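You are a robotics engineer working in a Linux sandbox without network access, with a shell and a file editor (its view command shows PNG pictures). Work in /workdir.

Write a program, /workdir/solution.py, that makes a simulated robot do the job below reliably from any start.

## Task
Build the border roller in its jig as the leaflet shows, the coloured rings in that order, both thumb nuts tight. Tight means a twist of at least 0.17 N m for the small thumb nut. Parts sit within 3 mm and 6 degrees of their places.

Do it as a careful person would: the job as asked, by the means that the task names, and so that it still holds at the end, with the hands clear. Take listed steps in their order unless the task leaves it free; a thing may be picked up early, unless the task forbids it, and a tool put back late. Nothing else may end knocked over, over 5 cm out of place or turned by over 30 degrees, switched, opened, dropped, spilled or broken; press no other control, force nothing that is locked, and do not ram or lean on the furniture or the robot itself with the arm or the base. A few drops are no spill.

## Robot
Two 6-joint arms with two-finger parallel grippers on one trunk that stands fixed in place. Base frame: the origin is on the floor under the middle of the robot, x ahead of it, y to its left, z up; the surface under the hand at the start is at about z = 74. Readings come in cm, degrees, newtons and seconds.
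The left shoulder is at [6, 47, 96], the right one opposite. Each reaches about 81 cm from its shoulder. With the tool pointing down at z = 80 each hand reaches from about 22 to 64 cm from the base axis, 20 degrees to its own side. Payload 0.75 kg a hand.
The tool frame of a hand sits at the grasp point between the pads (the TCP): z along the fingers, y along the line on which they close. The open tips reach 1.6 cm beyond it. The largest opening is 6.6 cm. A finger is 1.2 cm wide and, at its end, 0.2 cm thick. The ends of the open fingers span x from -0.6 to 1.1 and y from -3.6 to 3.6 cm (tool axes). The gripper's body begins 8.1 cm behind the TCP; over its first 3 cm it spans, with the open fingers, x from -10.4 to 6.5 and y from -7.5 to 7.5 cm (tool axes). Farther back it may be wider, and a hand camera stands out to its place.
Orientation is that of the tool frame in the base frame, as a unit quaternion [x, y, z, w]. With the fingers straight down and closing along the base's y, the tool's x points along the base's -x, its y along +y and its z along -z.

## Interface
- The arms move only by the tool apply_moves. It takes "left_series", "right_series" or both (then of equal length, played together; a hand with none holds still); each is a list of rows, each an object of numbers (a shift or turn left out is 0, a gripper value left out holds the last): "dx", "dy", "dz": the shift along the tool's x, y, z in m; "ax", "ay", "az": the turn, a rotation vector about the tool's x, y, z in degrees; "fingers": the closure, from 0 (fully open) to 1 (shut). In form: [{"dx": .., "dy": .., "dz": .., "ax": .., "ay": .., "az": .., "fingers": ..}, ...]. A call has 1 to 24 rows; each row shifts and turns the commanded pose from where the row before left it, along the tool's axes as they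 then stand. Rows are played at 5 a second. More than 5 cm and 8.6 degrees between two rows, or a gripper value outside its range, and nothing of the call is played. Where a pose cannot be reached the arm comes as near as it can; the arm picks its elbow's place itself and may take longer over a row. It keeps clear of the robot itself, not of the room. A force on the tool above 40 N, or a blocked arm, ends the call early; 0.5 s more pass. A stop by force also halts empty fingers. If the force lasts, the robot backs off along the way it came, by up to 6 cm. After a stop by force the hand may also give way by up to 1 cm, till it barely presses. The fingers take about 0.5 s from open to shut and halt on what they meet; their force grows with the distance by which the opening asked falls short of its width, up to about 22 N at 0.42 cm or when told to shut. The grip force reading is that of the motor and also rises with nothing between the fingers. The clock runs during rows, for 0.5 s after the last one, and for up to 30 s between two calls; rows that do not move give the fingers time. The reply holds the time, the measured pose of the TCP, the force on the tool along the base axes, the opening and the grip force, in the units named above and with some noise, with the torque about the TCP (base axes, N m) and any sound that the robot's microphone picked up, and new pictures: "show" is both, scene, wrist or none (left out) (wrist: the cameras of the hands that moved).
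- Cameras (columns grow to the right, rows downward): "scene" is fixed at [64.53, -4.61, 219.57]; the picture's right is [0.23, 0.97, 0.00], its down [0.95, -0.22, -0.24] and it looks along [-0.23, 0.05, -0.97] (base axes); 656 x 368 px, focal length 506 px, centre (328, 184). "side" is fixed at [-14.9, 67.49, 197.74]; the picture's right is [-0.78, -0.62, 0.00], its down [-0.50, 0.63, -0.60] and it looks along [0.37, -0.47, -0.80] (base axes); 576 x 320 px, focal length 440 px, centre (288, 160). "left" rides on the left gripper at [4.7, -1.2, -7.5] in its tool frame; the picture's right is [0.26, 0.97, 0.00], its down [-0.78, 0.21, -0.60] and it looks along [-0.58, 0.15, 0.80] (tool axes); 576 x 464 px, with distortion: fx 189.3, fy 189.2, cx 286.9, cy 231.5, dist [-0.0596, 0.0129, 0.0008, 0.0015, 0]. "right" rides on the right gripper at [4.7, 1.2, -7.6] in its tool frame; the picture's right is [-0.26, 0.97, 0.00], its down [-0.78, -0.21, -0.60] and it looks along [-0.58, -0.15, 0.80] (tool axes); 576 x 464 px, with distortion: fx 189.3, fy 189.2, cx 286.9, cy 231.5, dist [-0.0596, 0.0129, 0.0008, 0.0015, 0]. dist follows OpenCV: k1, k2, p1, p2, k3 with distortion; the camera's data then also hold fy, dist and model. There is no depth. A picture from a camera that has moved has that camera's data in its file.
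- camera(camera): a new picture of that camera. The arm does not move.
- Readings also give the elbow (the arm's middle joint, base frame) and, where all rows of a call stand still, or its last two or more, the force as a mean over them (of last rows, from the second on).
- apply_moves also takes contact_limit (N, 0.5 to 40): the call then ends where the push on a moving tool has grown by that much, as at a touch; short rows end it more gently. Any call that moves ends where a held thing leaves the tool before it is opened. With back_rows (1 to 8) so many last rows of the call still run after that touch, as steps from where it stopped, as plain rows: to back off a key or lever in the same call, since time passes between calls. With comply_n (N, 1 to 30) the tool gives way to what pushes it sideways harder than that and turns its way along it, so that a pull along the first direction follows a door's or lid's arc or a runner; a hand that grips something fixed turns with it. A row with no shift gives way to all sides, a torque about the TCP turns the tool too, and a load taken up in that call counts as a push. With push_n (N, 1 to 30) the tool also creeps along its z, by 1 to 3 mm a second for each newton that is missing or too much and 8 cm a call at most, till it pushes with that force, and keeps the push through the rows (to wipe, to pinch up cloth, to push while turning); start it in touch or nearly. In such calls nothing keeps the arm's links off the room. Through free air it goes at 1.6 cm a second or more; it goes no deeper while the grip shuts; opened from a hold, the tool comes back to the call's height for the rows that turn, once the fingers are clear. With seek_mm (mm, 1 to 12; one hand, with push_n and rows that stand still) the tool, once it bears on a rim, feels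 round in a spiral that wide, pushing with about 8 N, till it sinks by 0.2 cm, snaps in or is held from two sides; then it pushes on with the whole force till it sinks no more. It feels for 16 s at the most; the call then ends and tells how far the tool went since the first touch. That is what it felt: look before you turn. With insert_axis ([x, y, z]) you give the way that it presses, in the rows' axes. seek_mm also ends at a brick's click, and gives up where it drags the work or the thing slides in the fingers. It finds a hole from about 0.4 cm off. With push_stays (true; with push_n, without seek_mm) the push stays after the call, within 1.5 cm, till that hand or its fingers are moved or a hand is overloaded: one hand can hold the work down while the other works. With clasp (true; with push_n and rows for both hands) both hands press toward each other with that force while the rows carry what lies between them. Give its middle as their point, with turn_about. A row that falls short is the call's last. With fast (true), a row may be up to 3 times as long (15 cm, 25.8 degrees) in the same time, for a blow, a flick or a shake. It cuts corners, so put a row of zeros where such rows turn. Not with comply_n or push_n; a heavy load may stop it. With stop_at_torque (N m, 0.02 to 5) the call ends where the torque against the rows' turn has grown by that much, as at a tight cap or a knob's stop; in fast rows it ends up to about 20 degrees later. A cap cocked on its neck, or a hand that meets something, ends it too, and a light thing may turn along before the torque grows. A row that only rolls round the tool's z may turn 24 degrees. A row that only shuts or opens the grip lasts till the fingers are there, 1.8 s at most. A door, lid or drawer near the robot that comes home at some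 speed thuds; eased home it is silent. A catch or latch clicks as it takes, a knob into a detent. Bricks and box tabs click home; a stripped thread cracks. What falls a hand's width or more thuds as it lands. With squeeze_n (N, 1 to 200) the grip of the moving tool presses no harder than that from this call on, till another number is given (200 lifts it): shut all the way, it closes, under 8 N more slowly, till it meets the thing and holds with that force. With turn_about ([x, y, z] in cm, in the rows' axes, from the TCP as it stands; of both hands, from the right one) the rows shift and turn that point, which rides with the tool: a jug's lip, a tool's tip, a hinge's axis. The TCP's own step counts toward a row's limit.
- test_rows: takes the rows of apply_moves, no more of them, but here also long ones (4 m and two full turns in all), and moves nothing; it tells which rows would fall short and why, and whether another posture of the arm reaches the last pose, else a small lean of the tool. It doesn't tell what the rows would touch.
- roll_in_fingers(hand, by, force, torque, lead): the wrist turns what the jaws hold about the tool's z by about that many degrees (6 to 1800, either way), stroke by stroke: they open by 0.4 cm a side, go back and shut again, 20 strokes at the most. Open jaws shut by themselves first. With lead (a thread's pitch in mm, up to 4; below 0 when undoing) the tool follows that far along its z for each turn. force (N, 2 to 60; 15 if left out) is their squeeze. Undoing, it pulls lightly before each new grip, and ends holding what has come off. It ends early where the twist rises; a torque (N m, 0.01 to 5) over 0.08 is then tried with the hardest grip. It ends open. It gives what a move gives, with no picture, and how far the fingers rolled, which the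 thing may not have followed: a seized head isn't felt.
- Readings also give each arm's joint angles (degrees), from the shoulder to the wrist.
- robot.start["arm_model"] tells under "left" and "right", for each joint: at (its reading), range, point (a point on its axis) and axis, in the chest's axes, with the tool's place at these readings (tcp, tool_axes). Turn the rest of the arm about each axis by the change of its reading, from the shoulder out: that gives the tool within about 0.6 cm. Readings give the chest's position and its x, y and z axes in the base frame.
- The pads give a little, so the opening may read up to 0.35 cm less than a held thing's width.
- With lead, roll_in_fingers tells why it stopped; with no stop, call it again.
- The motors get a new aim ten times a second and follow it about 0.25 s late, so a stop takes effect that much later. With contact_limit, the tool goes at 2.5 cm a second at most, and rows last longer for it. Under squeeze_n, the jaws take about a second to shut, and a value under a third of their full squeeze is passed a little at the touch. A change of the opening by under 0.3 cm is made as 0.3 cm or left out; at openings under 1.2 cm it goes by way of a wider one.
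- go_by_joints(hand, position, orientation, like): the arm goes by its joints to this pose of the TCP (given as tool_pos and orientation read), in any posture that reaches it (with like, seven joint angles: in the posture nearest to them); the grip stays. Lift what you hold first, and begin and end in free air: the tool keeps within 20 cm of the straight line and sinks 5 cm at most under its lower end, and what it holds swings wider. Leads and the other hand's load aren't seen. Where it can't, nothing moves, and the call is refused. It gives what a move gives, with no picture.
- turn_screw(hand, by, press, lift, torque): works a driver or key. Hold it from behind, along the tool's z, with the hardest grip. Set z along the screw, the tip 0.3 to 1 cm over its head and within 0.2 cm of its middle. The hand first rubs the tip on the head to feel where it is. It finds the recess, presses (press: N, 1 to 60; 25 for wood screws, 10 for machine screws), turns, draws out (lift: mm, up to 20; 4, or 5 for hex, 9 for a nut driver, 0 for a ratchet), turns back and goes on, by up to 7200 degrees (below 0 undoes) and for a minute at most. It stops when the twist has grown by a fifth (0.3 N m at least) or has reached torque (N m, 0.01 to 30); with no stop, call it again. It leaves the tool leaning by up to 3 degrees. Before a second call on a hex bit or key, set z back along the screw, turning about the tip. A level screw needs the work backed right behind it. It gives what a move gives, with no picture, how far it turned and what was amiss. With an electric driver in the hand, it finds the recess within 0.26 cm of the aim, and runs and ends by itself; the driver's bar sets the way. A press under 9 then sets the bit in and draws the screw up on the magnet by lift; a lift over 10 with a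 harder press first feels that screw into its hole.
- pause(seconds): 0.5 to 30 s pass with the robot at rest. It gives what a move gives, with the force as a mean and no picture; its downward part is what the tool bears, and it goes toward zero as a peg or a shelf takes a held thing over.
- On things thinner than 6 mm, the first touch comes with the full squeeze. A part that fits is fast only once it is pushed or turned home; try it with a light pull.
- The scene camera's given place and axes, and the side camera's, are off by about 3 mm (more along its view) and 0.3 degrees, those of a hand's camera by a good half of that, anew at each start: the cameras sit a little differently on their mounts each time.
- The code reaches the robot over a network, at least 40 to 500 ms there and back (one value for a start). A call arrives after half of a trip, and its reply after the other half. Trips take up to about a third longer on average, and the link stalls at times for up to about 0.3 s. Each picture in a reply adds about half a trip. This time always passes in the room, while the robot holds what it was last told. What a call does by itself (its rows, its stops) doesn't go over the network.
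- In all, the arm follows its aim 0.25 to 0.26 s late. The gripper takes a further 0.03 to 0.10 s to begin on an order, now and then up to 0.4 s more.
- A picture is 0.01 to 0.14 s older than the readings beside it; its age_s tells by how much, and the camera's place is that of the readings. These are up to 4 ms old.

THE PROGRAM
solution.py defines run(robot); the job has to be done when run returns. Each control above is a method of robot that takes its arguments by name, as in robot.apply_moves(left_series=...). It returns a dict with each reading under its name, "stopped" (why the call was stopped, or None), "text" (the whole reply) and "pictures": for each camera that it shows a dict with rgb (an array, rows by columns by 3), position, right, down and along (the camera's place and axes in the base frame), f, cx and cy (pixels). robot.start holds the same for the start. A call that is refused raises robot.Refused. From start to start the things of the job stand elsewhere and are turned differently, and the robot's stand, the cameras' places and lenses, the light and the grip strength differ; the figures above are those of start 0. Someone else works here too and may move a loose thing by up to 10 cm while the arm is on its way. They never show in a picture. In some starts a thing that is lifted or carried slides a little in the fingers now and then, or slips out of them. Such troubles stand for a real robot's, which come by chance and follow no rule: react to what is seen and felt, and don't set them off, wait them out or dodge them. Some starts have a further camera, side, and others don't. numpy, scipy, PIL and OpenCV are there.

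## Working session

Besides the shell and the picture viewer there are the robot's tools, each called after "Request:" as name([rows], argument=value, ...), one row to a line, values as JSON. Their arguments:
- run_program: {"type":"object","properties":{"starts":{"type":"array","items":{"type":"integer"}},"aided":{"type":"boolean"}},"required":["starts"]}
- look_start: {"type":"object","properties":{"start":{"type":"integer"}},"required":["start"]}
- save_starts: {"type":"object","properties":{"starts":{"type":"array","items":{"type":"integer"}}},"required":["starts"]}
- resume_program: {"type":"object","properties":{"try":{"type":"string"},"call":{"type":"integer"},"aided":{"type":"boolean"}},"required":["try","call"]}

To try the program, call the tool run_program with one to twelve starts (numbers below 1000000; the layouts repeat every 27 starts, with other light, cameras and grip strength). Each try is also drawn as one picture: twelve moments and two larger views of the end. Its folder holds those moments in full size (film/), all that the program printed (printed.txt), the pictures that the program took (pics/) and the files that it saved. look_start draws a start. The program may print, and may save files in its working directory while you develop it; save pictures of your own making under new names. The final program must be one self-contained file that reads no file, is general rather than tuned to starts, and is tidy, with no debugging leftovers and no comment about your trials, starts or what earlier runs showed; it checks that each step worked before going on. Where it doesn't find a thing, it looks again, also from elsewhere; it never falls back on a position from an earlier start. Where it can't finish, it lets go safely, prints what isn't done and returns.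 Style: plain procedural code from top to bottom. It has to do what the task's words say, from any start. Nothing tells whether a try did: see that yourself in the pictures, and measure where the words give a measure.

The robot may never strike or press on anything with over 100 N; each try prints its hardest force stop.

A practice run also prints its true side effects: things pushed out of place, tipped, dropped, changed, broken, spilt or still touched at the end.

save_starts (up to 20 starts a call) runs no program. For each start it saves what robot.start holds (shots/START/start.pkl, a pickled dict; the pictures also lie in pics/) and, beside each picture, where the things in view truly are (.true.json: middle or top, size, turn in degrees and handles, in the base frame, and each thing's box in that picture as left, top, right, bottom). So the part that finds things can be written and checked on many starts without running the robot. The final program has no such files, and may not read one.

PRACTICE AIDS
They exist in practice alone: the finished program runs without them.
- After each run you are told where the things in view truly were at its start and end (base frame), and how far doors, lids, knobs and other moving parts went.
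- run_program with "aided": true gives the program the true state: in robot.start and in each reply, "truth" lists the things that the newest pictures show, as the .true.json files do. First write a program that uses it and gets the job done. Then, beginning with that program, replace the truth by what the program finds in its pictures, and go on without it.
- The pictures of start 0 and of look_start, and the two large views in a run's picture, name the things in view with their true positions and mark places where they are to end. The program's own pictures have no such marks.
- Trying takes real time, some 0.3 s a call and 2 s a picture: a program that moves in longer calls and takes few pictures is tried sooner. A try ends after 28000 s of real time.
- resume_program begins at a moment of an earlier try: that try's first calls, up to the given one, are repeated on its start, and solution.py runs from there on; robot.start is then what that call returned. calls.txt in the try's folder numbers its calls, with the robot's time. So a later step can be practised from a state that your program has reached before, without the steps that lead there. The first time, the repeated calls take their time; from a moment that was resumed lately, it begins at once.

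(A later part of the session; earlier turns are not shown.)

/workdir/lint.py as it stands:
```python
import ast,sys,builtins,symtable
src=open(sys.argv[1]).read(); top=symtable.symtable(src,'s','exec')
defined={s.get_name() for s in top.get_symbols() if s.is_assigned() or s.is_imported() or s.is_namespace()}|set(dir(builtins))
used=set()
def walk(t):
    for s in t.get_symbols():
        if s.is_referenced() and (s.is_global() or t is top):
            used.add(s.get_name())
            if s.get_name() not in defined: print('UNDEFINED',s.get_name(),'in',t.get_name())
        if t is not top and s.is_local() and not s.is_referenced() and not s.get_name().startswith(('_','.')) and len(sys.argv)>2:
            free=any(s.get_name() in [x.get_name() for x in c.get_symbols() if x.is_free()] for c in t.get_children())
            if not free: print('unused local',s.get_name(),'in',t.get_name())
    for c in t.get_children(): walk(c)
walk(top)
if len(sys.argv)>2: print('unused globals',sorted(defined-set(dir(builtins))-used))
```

Request:
run_program(starts=[29,31,35,40,41])

```text
start 29: the program ran to its end; ended at 369 s after 119 calls; force stops 0; side effects: none; picture: runs/043_start29/film.png
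truly, at the start (base frame, cm): white bush middle [27.6, -3.5, 75.3], turned -98.0 degrees; square core middle [47.5, 17.9, 79.1], turned -177.0 degrees; black bar ring middle [41.8, 42.2, 75.3], turned -108.0 degrees; red dot ring middle [58.1, -10.6, 75.1], turned -3.0 degrees; yellow diamond ring middle [28.5, 24.9, 75.4], turned 71.0 degrees; green leaf ring middle [28.3, -23.0, 75.7], turned 86.0 degrees; yellow diamond ring middle [52.4, 25.8, 75.4], turned -71.0 degrees; red dot ring middle [39.5, 17.5, 75.4], turned -25.0 degrees; black bar ring middle [37.2, -12.0, 75.3], turned -102.0 degrees; end disc middle [35.1, -31.0, 75.3], turned -164.0 degrees; white bush middle [51.9, 7.9, 75.3], turned 79.0 degrees; blue side plate middle [50.5, -21.5, 76.0], turned -90.0 degrees; small thumb nut middle [29.6, 2.5, 75.6], turned -169.0 degrees; small thumb nut middle [40.2, -4.4, 75.6], turned 2.0 degrees; blue roller frame middle [44.5, 0.4, 81.4], turned -90.0 degrees; roller work board middle [41.0, 4.0, 76.0], turned -90.0 degrees
truly, at the end (base frame, cm): white bush middle [27.6, -3.5, 75.3], turned -98.0 degrees; square core middle [47.5, 17.9, 79.1], turned -177.0 degrees; black bar ring middle [41.8, 42.2, 75.3], turned -108.0 degrees; red dot ring middle [58.1, -10.6, 75.1], turned -3.0 degrees; yellow diamond ring middle [28.5, 24.9, 75.4], turned 71.0 degrees; green leaf ring middle [28.3, -23.0, 75.7], turned 86.0 degrees; yellow diamond ring middle [52.4, 25.8, 75.4], turned -71.0 degrees; red dot ring middle [39.5, 17.5, 75.4], turned -25.0 degrees; black bar ring middle [37.2, -12.0, 75.3], turned -102.0 degrees; end disc middle [35.1, -31.0, 75.3], turned -164.0 degrees; white bush middle [51.9, 7.9, 75.3], turned 79.0 degrees; blue side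 plate middle [50.5, -21.5, 76.0], turned -90.0 degrees; small thumb nut middle [33.2, 4.0, 75.6], turned 179.0 degrees; small thumb nut middle [40.2, -4.4, 75.6], turned 2.0 degrees
56 Setback: the fingers have no room round the nut
75 Setback: the nut has moved
97 Setback: the nut has moved
119 Not done: fit the bush, fit the core, fit the black ring, fit the red ring, fit the yellow ring, fit the green ring, fit the yellow ring, fit the red ring, fit the black ring, fit the end disc, fit the bush, fit the side plate, fit the nut, fit the nut, tighten a nut, tighten a nut.
real 540 s

start 31: the program ran to its end; ended at 395 s after 136 calls; force stops 0; side effects: none; picture: runs/043_start31/film.png
truly, at the start (base frame, cm): white bush middle [34.6, 24.1, 75.0], turned 159.0 degrees; square core middle [59.9, 10.7, 79.1], turned 11.0 degrees; black bar ring middle [51.4, 36.8, 75.3], turned -48.0 degrees; red dot ring middle [53.1, -18.9, 75.4], turned -64.0 degrees; yellow diamond ring middle [37.3, 18.0, 75.4], turned -167.0 degrees; green leaf ring middle [36.6, -36.6, 75.7], turned -32.0 degrees; yellow diamond ring middle [66.0, 21.0, 75.4], turned 169.0 degrees; red dot ring middle [50.7, 11.4, 75.4], turned 154.0 degrees; black bar ring middle [38.7, -18.5, 75.3], turned 113.0 degrees; end disc middle [55.3, -34.3, 75.3], turned 9.0 degrees; white bush middle [66.0, -18.0, 75.3], turned 149.0 degrees; blue side plate middle [60.5, -26.5, 76.0], turned -90.0 degrees; small thumb nut middle [45.7, -9.3, 75.6], turned -134.0 degrees; small thumb nut middle [66.4, -11.7, 75.6], turned -44.0 degrees; blue roller frame middle [54.5, -4.6, 81.4], turned -90.0 degrees; roller work board middle [51.0, -1.0, 76.0], turned -90.0 degrees
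truly, at the end (base frame, cm): white bush middle [34.6, 24.1, 75.0], turned 159.0 degrees; square core middle [59.9, 10.7, 79.1], turned 11.0 degrees; black bar ring middle [51.4, 36.8, 75.3], turned -48.0 degrees; red dot ring middle [53.1, -18.9, 75.4], turned -64.0 degrees; yellow diamond ring middle [37.3, 18.0, 75.4], turned -167.0 degrees; green leaf ring middle [36.6, -36.6, 75.7], turned -31.0 degrees; yellow diamond ring middle [66.0, 21.0, 75.4], turned 169.0 degrees; red dot ring middle [50.7, 11.4, 75.4], turned 154.0 degrees; black bar ring middle [38.7, -18.5, 75.3], turned 113.0 degrees; end disc middle [55.3, -34.3, 75.3], turned 10.0 degrees; white bush middle [66.0, -18.0, 75.3], turned 149.0 degrees; blue side plate middle [60.5, -26.5, 76.0], turned -90.0 degrees; small thumb nut middle [43.1, 2.9, 75.6], turned -178.0 degrees; small thumb nut middle [66.4, -11.7, 75.6], turned -44.0 degrees
58 Setback: the fingers have no room round the nut
79 Setback: the nut has moved
93 Setback: the nut has slipped in the right hand
97 Setback: the nut has moved
117 Setback: the fingers have no room round the nut
136 Not done: fit the bush, fit the core, fit the black ring, fit the red ring, fit the yellow ring, fit the green ring, fit the yellow ring, fit the red ring, fit the black ring, fit the end disc, fit the bush, fit the side plate, fit the nut, fit the nut, tighten a nut, tighten a nut.
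real 519 s

start 35: the program ran to its end; ended at 615 s after 182 calls; force stops 0; side effects: none; picture: runs/043_start35/film.png
truly, at the start (base frame, cm): white bush middle [28.8, -5.6, 74.4], turned 24.0 degrees; square core middle [61.0, 8.5, 79.1], turned -168.0 degrees; black bar ring middle [47.3, 33.1, 75.3], turned -17.0 degrees; red dot ring middle [57.2, -12.9, 75.4], turned -23.0 degrees; yellow diamond ring middle [40.1, 25.6, 75.4], turned 2.0 degrees; green leaf ring middle [33.2, -38.2, 75.7], turned -37.0 degrees; yellow diamond ring middle [60.9, 21.2, 75.4], turned 136.0 degrees; red dot ring middle [44.5, 12.5, 75.4], turned -25.0 degrees; black bar ring middle [35.2, -18.8, 75.3], turned 72.0 degrees; end disc middle [41.5, -31.2, 75.3], turned -5.0 degrees; white bush middle [43.5, -19.5, 75.3], turned -145.0 degrees; blue side plate middle [55.5, -26.5, 76.0], turned -90.0 degrees; small thumb nut middle [43.7, -12.3, 75.6], turned 76.0 degrees; small thumb nut middle [33.2, 0.1, 75.6], turned 69.0 degrees; blue roller frame middle [49.5, -4.6, 81.4], turned -90.0 degrees; roller work board middle [46.0, -1.0, 76.0], turned -90.0 degrees
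truly, at the end (base frame, cm): white bush middle [28.8, -5.6, 74.4], turned 24.0 degrees; square core middle [61.0, 8.5, 79.1], turned -168.0 degrees; black bar ring middle [47.3, 33.1, 75.3], turned -17.0 degrees; red dot ring middle [57.2, -12.9, 75.4], turned -23.0 degrees; yellow diamond ring middle [40.1, 25.6, 75.4], turned 2.0 degrees; green leaf ring middle [33.2, -38.2, 75.7], turned -37.0 degrees; yellow diamond ring middle [60.9, 21.2, 75.4], turned 136.0 degrees; red dot ring middle [44.5, 12.5, 75.4], turned -25.0 degrees; black bar ring middle [35.2, -18.8, 75.3], turned 72.0 degrees; end disc middle [41.5, -31.2, 75.3], turned -5.0 degrees; white bush middle [43.5, -19.5, 75.3], turned -145.0 degrees; blue side plate middle [55.5, -26.5, 76.0], turned -90.0 degrees; small thumb nut middle [43.7, -12.3, 75.6], turned 76.0 degrees; small thumb nut middle [47.3, -5.9, 76.1], turned 41.0 degrees
77 Setback: the nut has moved
103 Setback: the nut has slipped in the right hand
108 Setback: the nut is not where it was
140 Setback: the nut is out of reach
173 Setback: the nut is out of reach
177 Setback: the nut is out of reach
180 Setback: the nut is out of reach
182 Not done: fit the bush, fit the core, fit the black ring, fit the red ring, fit the yellow ring, fit the green ring, fit the yellow ring, fit the red ring, fit the black ring, fit the end disc, fit the bush, fit the side plate, fit the nut, fit the nut, tighten a nut, tighten a nut.
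real 735 s

start 40: the program ran to its end; ended at 329 s after 122 calls; force stops 0; side effects: none; picture: runs/043_start40/film.png
truly, at the start (base frame, cm): white bush middle [28.0, -11.7, 74.4], turned 18.0 degrees; square core middle [54.5, 12.5, 79.1], turned -90.0 degrees; black bar ring middle [46.3, 36.4, 75.3], turned -154.0 degrees; red dot ring middle [45.0, -20.0, 75.4], turned -77.0 degrees; yellow diamond ring middle [34.4, 24.9, 75.4], turned 160.0 degrees; green leaf ring middle [50.0, -36.2, 75.7], turned 89.0 degrees; yellow diamond ring middle [57.5, 21.5, 75.4], turned 151.0 degrees; red dot ring middle [44.5, 12.5, 75.4], turned -25.0 degrees; black bar ring middle [35.4, -20.9, 75.3], turned 78.0 degrees; end disc middle [49.1, -28.2, 75.3], turned 72.0 degrees; white bush middle [36.5, -2.0, 75.3], turned -33.0 degrees; blue side plate middle [55.5, -26.5, 76.0], turned -90.0 degrees; small thumb nut middle [64.4, -19.8, 74.7], turned -113.0 degrees; small thumb nut middle [40.9, -8.4, 75.6], turned -115.0 degrees; blue roller frame middle [49.5, -4.6, 81.4], turned -90.0 degrees; roller work board middle [46.0, -1.0, 76.0], turned -90.0 degrees
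truly, at the end (base frame, cm): white bush middle [28.0, -11.7, 74.4], turned 18.0 degrees; square core middle [54.5, 12.5, 79.1], turned -90.0 degrees; black bar ring middle [46.3, 36.4, 75.3], turned -154.0 degrees; red dot ring middle [45.0, -20.0, 75.4], turned -77.0 degrees; yellow diamond ring middle [34.4, 24.9, 75.4], turned 160.0 degrees; green leaf ring middle [50.0, -36.2, 75.7], turned 89.0 degrees; yellow diamond ring middle [57.5, 21.5, 75.4], turned 151.0 degrees; red dot ring middle [44.5, 12.5, 75.4], turned -25.0 degrees; black bar ring middle [35.4, -20.9, 75.3], turned 78.0 degrees; end disc middle [49.1, -28.2, 75.3], turned 72.0 degrees; white bush middle [36.5, -2.0, 75.3], turned -33.0 degrees; blue side plate middle [55.5, -26.5, 76.0], turned -90.0 degrees; small thumb nut middle [64.4, -19.8, 74.7], turned -113.0 degrees; small thumb nut middle [41.9, -6.9, 75.6], turned 136.0 degrees
54 Setback: the fingers have no room round the nut
77 Setback: the nut is not where it was
81 Setback: the nut has moved
122 Not done: fit the bush, fit the core, fit the black ring, fit the red ring, fit the yellow ring, fit the green ring, fit the yellow ring, fit the red ring, fit the black ring, fit the end disc, fit the bush, fit the side plate, fit the nut, fit the nut, tighten a nut, tighten a nut.
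real 450 s

start 41: the program ran to its end; ended at 366 s after 117 calls; force stops 0; side effects: none; picture: runs/043_start41/film.png
truly, at the start (base frame, cm): white bush middle [29.3, 12.4, 75.3], turned -8.0 degrees; square core middle [55.0, 17.0, 79.1], turned 166.0 degrees; black bar ring middle [43.0, 37.6, 75.3], turned -128.0 degrees; red dot ring middle [30.7, -6.9, 75.4], turned 84.0 degrees; yellow diamond ring middle [32.5, 27.9, 75.4], turned -26.0 degrees; green leaf ring middle [43.4, -25.2, 75.7], turned -134.0 degrees; yellow diamond ring middle [54.8, 24.4, 75.4], turned 90.0 degrees; red dot ring middle [41.3, 21.2, 75.4], turned -99.0 degrees; black bar ring middle [31.0, -15.0, 75.3], turned -12.0 degrees; end disc middle [27.7, -33.4, 75.3], turned 69.0 degrees; white bush middle [53.0, -3.2, 75.3], turned -63.0 degrees; blue side plate middle [50.5, -21.5, 76.0], turned -90.0 degrees; small thumb nut middle [50.3, 5.5, 75.6], turned 121.0 degrees; small thumb nut middle [59.0, -4.5, 74.7], turned -102.0 degrees; blue roller frame middle [44.5, 0.4, 81.4], turned -90.0 degrees; roller work board middle [41.0, 4.0, 76.0], turned -90.0 degrees
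truly, at the end (base frame, cm): white bush middle [29.3, 12.4, 75.3], turned -8.0 degrees; square core middle [55.0, 17.0, 79.1], turned 166.0 degrees; black bar ring middle [43.0, 37.6, 75.3], turned -128.0 degrees; red dot ring middle [30.7, -6.9, 75.4], turned 84.0 degrees; yellow diamond ring middle [32.5, 27.9, 75.4], turned -26.0 degrees; green leaf ring middle [43.4, -25.2, 75.7], turned -134.0 degrees; yellow diamond ring middle [54.8, 24.4, 75.4], turned 90.0 degrees; red dot ring middle [41.3, 21.2, 75.4], turned -99.0 degrees; black bar ring middle [31.0, -15.0, 75.3], turned -12.0 degrees; end disc middle [27.7, -33.4, 75.3], turned 69.0 degrees; white bush middle [53.0, -3.2, 75.3], turned -63.0 degrees; blue side plate middle [50.5, -21.5, 76.0], turned -90.0 degrees; small thumb nut middle [37.1, 10.0, 75.6], turned 156.0 degrees; small thumb nut middle [59.0, -4.5, 74.7], turned -102.0 degrees
74 Setback: the nut has moved
90 Setback: the nut has moved
92 Setback: the nut has moved
97 Setback: the fingers have no room round the nut
117 Not done: fit the bush, fit the core, fit the black ring, fit the red ring, fit the yellow ring, fit the green ring, fit the yellow ring, fit the red ring, fit the black ring, fit the end disc, fit the bush, fit the side plate, fit the nut, fit the nut, tighten a nut, tighten a nut.
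real 525 s
```

```bash
cd /workdir; for s in 29 31 35 40 41; do echo == $s; grep -E "FLIPPED|NOW|STOOD|Setback|put down|took| move| list|fallen nut" runs/043_start$s/dev.txt | grep -v fit_fallen | cut -c1-150; done; ls runs/043_start35/pics | tail -20
```

```text
== 29
  20   60  list 14 True 14
  31  113  took 2.24 33.00 [ 0.04 -0.   -0.04  0.16  0.2  -0.16]
  36  122  put down right [32.62  2.32 74.9 ]
  44  143  took 2.27 33.10 [-0.05 -0.   -0.02 -0.02 -0.19 -0.07]
  51  158  put down right [ 29.73 -14.85  76.08]
  56  179 Setback: the fingers have no room round the nut
  56  179  move nut 0.29 left [ 31.44 -15.92  75.95]
  66  204  took 2.21 33.20 [-0.01  0.11 -0.03 -0.18 -1.54 -0.46]
  72  220  put down left [52.81 17.24 76.08]
  75  236 Setback: the nut has moved
  75  236  move nut 0.28 left [53.18 17.73 75.66]
  86  267  took 2.24 33.20 [ 0.12  0.19  0.01  0.17  1.11 -0.98]
  92  280  put down left [34.28  9.28 76.08]
  92  280 FLIPPED [34.56  8.93 76.19] [ 0.41  0.91 -0.02]
  93  286  list 1 False 13
  94  290  list 2 True 14
  97  312 Setback: the nut has moved
 110  344  took 2.24 33.20 [-0.05  0.03 -0.12  0.19 -0.03 -0.29]
 116  360  put down left [32.64  4.32 74.9 ]
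 116  360 NOW [32.81  4.44 74.89] [0. 0. 1.]
 116  360 STOOD [32.81  4.44 74.89]
== 31
  20   60  list 14 True 14
  31  114  took 2.27 33.20 [-0.13 -0.02 -0.18 -0.11 -0.24 -0.03]
  37  126  put down right [47.41  1.39 74.9 ]
  47  147  took 2.24 33.10 [-0.02 -0.02 -0.01  0.27 -0.28  0.15]
  54  165  put down right [42.03 -7.42 76.08]
  58  182 Setback: the fingers have no room round the nut
  68  199  took 2.27 33.00 [-0.02 -0.04  0.18  1.23  0.59 -1.63]
  75  214  put down right [43.43  3.42 76.6 ]
  75  214 FLIPPED [43.8   3.46 76.35] [ 0.  0. -1.]
  78  226  list 1 True 14
  79  235 Setback: the nut has moved
  91  267  took 2.27 32.90 [ 0.13  0.    0.04  0.1   0.19 -0.48]
  93  270 Setback: the nut has slipped in the right hand
  96  282  list 1 True 14
  97  292 Setback: the nut has moved
 106  319  took 2.27 32.40 [ 0.08  0.   -0.01  0.28  0.3  -0.09]
 113  337  put down right [40.9  -6.01 76.08]
 113  337 NOW [41.4  -5.79 76.13] [ 0.62 -0.78  0.01]
 117  355 Setback: the fingers have no room round the nut
 127  372  took 2.27 32.60 [-0.06 -0.    0.11  0.22 -0.58  0.02]
 133  387  put down right [43.43  3.42 74.9 ]
 133  387 NOW [43.52  3.35 74.92] [ 0. -0.  1.]
 133  387 STOOD [43.52  3.35 74.92]
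== 35
  20   55  list 14 True 14
  32  107  took 2.29 25.50 [-0.06 -0.06  0.15 -0.62 -0.16  0.06]
  37  116  put down right [41.   3.8 74.9]
  46  136  took 2.24 26.10 [ 0.01 -0.05 -0.16  0.11 -0.15 -0.56]
  53  150  put down right [38.63 -7.16 76.08]
  64  173  took 2.27 25.90 [-0.02 -0.01  0.13 -0.1  -0.68 -0.02]
  71  187  put down right [37.  13.8 76.6]
  71  187 FLIPPED [37.17 13.97 76.23] [ 0.  0. -1.]
  74  198  list 1 True 14
  77  214 Setback: the nut has moved
  77  214  move nut 0.57 right [37.31 14.02 76.08]
  87  233  took 2.24 26.10 [ 0.1  -0.02  0.11 -0.24  0.07 -0.1 ]
  94  250  put down right [39.24 -8.86 76.08]
  94  250 NOW [39.23 -8.86 76.03] [-0.32  0.95  0.02]
 103  274 Setback: the nut has slipped in the right hand
 105  280  list 1 False 13
 106  284  list 2 False 13
 107  290  list 3 True 14
 108  302 Setback: the nut is not where it was
 109  306  list 1 False 13
 110  309  list 2 False 13
 111  315  list 3 False 13
 118  337  list 10 False 13
 126  364  list 17 False 13
 133  391  list 23 False 13
 140  420  list 29 False 13
 140  420  fallen nut 0.46 (array([48.34, -5.22, 76.17]), array([-0.66,  0.75, -0.02]))
 140  420  move nut 0.00 None [48.8  -5.75 76.19]
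 140  420 Setback: the nut is out of reach
 142  443  list 1 False 13
 143  446  list 2 False 13
 144  452  list 3 False 13
 151  473  list 10 False 13
 159  500  list 17 False 13
 166  527  list 23 False 13
 173  556  list 29 False 13
 173  556  fallen nut 0.46 (array([48.34, -5.21, 76.16]), array([-0.65,  0.76, -0.03]))
 173  556  move nut 0.00 None [48.79 -5.74 76.17]
 173  556 Setback: the nut is out of reach
 175  578  list 1 False 13
 176  582  list 2 False 13
 177  587  list 3 True 14
 177  587  move nut 0.00 None [48.24 -5.05 74.82]
 177  587 Setback: the nut is out of reach
 178  596  list 1 False 13
 179  599  list 2 False 13
 180  605  list 3 True 14
 180  605  move nut 0.00 None [48.32 -5.04 74.79]
 180  605 Setback: the nut is out of reach
== 40
  20   54  list 14 True 14
  29  103  took 2.24 32.70 [-0.08 -0.03 -0.08  0.02  0.04  0.09]
  33  113  put down right [42.25  5.83 74.9 ]
  43  131  took 2.25 33.00 [ 0.01 -0.01 -0.13 -0.16 -0.33  0.2 ]
  50  147  put down right [ 42.71 -13.08  76.08]
  54  164 Setback: the fingers have no room round the nut
  64  179  took 2.24 32.90 [ 0.09 -0.06 -0.13 -0.08  5.89  0.21]
  71  195  put down right [34.25  5.9  76.6 ]
  71  195 FLIPPED [34.17  5.86 76.38] [-0. -0. -1.]
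  74  206  list 1 True 14
  77  224 Setback: the nut is not where it was
  80  235  list 1 True 14
  81  244 Setback: the nut has moved
  95  273  took 2.24 32.90 [-0.05 -0.02  0.02 -0.13 -0.2   0.02]
 102  288  put down right [ 41.7  -11.59  76.08]
 102  288 NOW [ 42.05 -11.37  76.2 ] [ 0.55 -0.83  0.02]
 102  288  move nut 0.57 right [ 42.05 -11.37  76.2 ]
 112  308  took 2.24 32.60 [-0.01 -0.01  0.01  0.11 -0.19  0.1 ]
 119  321  put down right [42.15 -6.17 74.9 ]
 119  321 NOW [42.15 -6.02 74.76] [-0. -0.  1.]
 119  321 STOOD [42.15 -6.02 74.76]
== 41
  20   59  list 14 True 14
  30  106  took 2.25 28.00 [ 0.02  0.11  0.06  1.15  0.95 -0.57]
  37  120  put down left [33.8  1.8 74.9]
  46  143  took 2.28 27.70 [-0.02  0.01 -0.03  0.2  -0.22  0.02]
  52  158  put down left [37.18 14.89 76.08]
  64  187  took 2.23 28.20 [ 0.17  0.03 -0.   -0.22 -0.12 -0.26]
  70  204  put down right [39.8  9.8 76.6]
  70  204 FLIPPED [39.84  9.84 76.  ] [-0.  0. -1.]
  73  219  list 1 True 14
  74  232 Setback: the nut has moved
  84  264  took 2.23 28.10 [-0.07  0.01 -0.03 -0.15  0.51  0.32]
  90  281 Setback: the nut has moved
  90  281  move nut 0.30 right [ 42.65 -13.49  76.06]
  92  293 Setback: the nut has moved
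  97  312 Setback: the fingers have no room round the nut
 107  339  took 2.23 27.70 [ 0.01  0.08 -0.11  0.26 -0.25 -0.01]
 114  357  put down right [37.8  9.8 74.9]
 114  357 NOW [37.98  9.8  74.88] [0. 0. 1.]
 114  357 STOOD [37.98  9.8  74.88]
207_left.json
207_left.png
209_left.json
209_left.png
210_left.json
210_left.png
211_left.json
211_left.png
213_right.json
213_right.png
215_right.json
215_right.png
216_right.json
216_right.png
217_right.json
217_right.png
218_right.json
218_right.png
219_right.json
219_right.png
```

View /workdir/runs/043_start35/film.png

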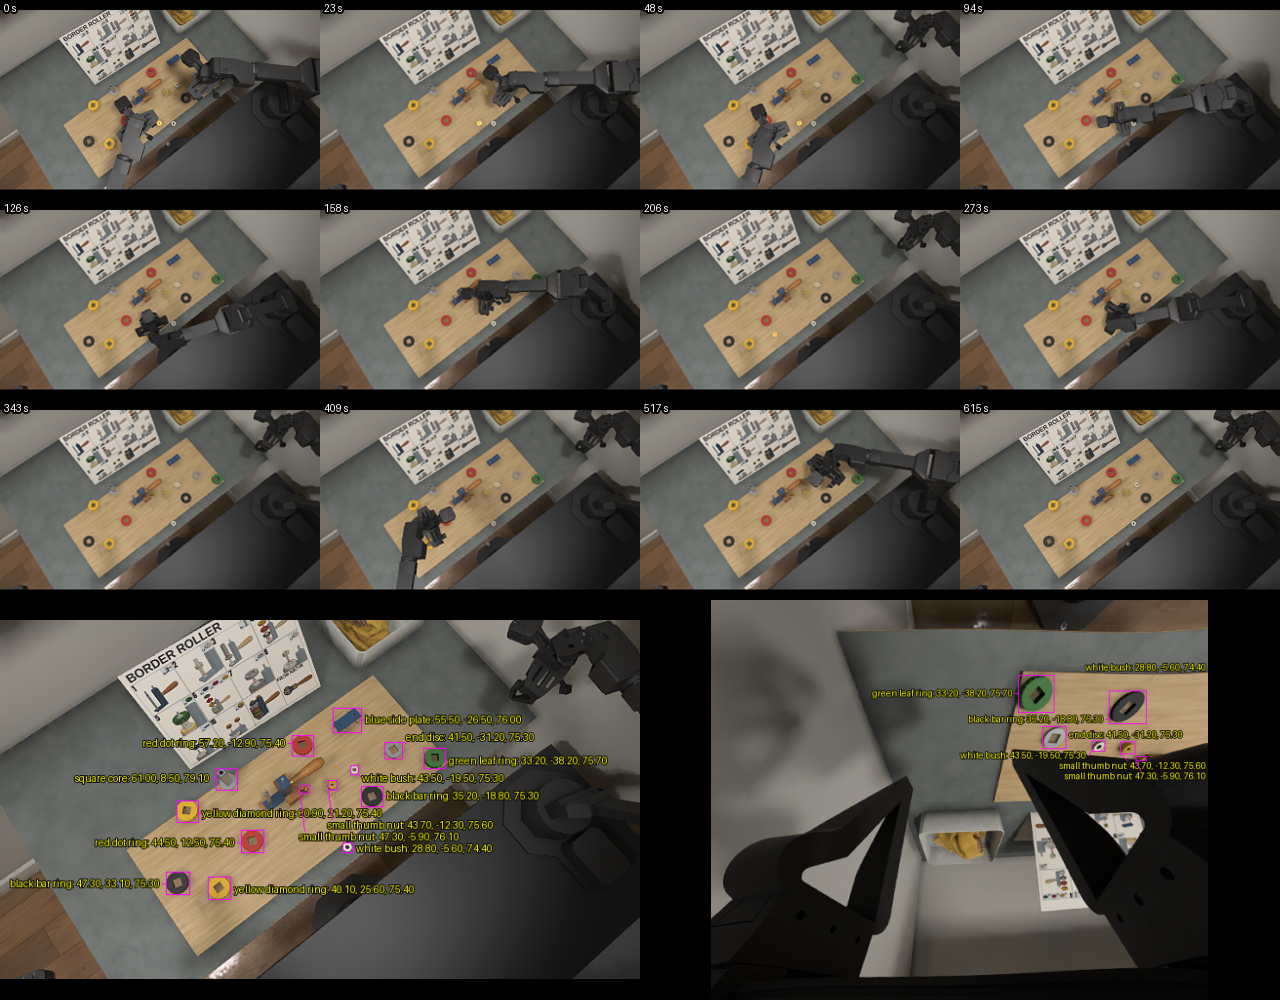

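```bash
cd /workdir; cat src/[a-k]_*.py > solution.py && python lint.py solution.py; wc solution.py; awk 'length>132' solution.py; grep -n "TURN_OVER" solution.py; cp solution.py solution_044.py; cp -r src src_044
```

```text
 2051 13238 95294 solution.py
```

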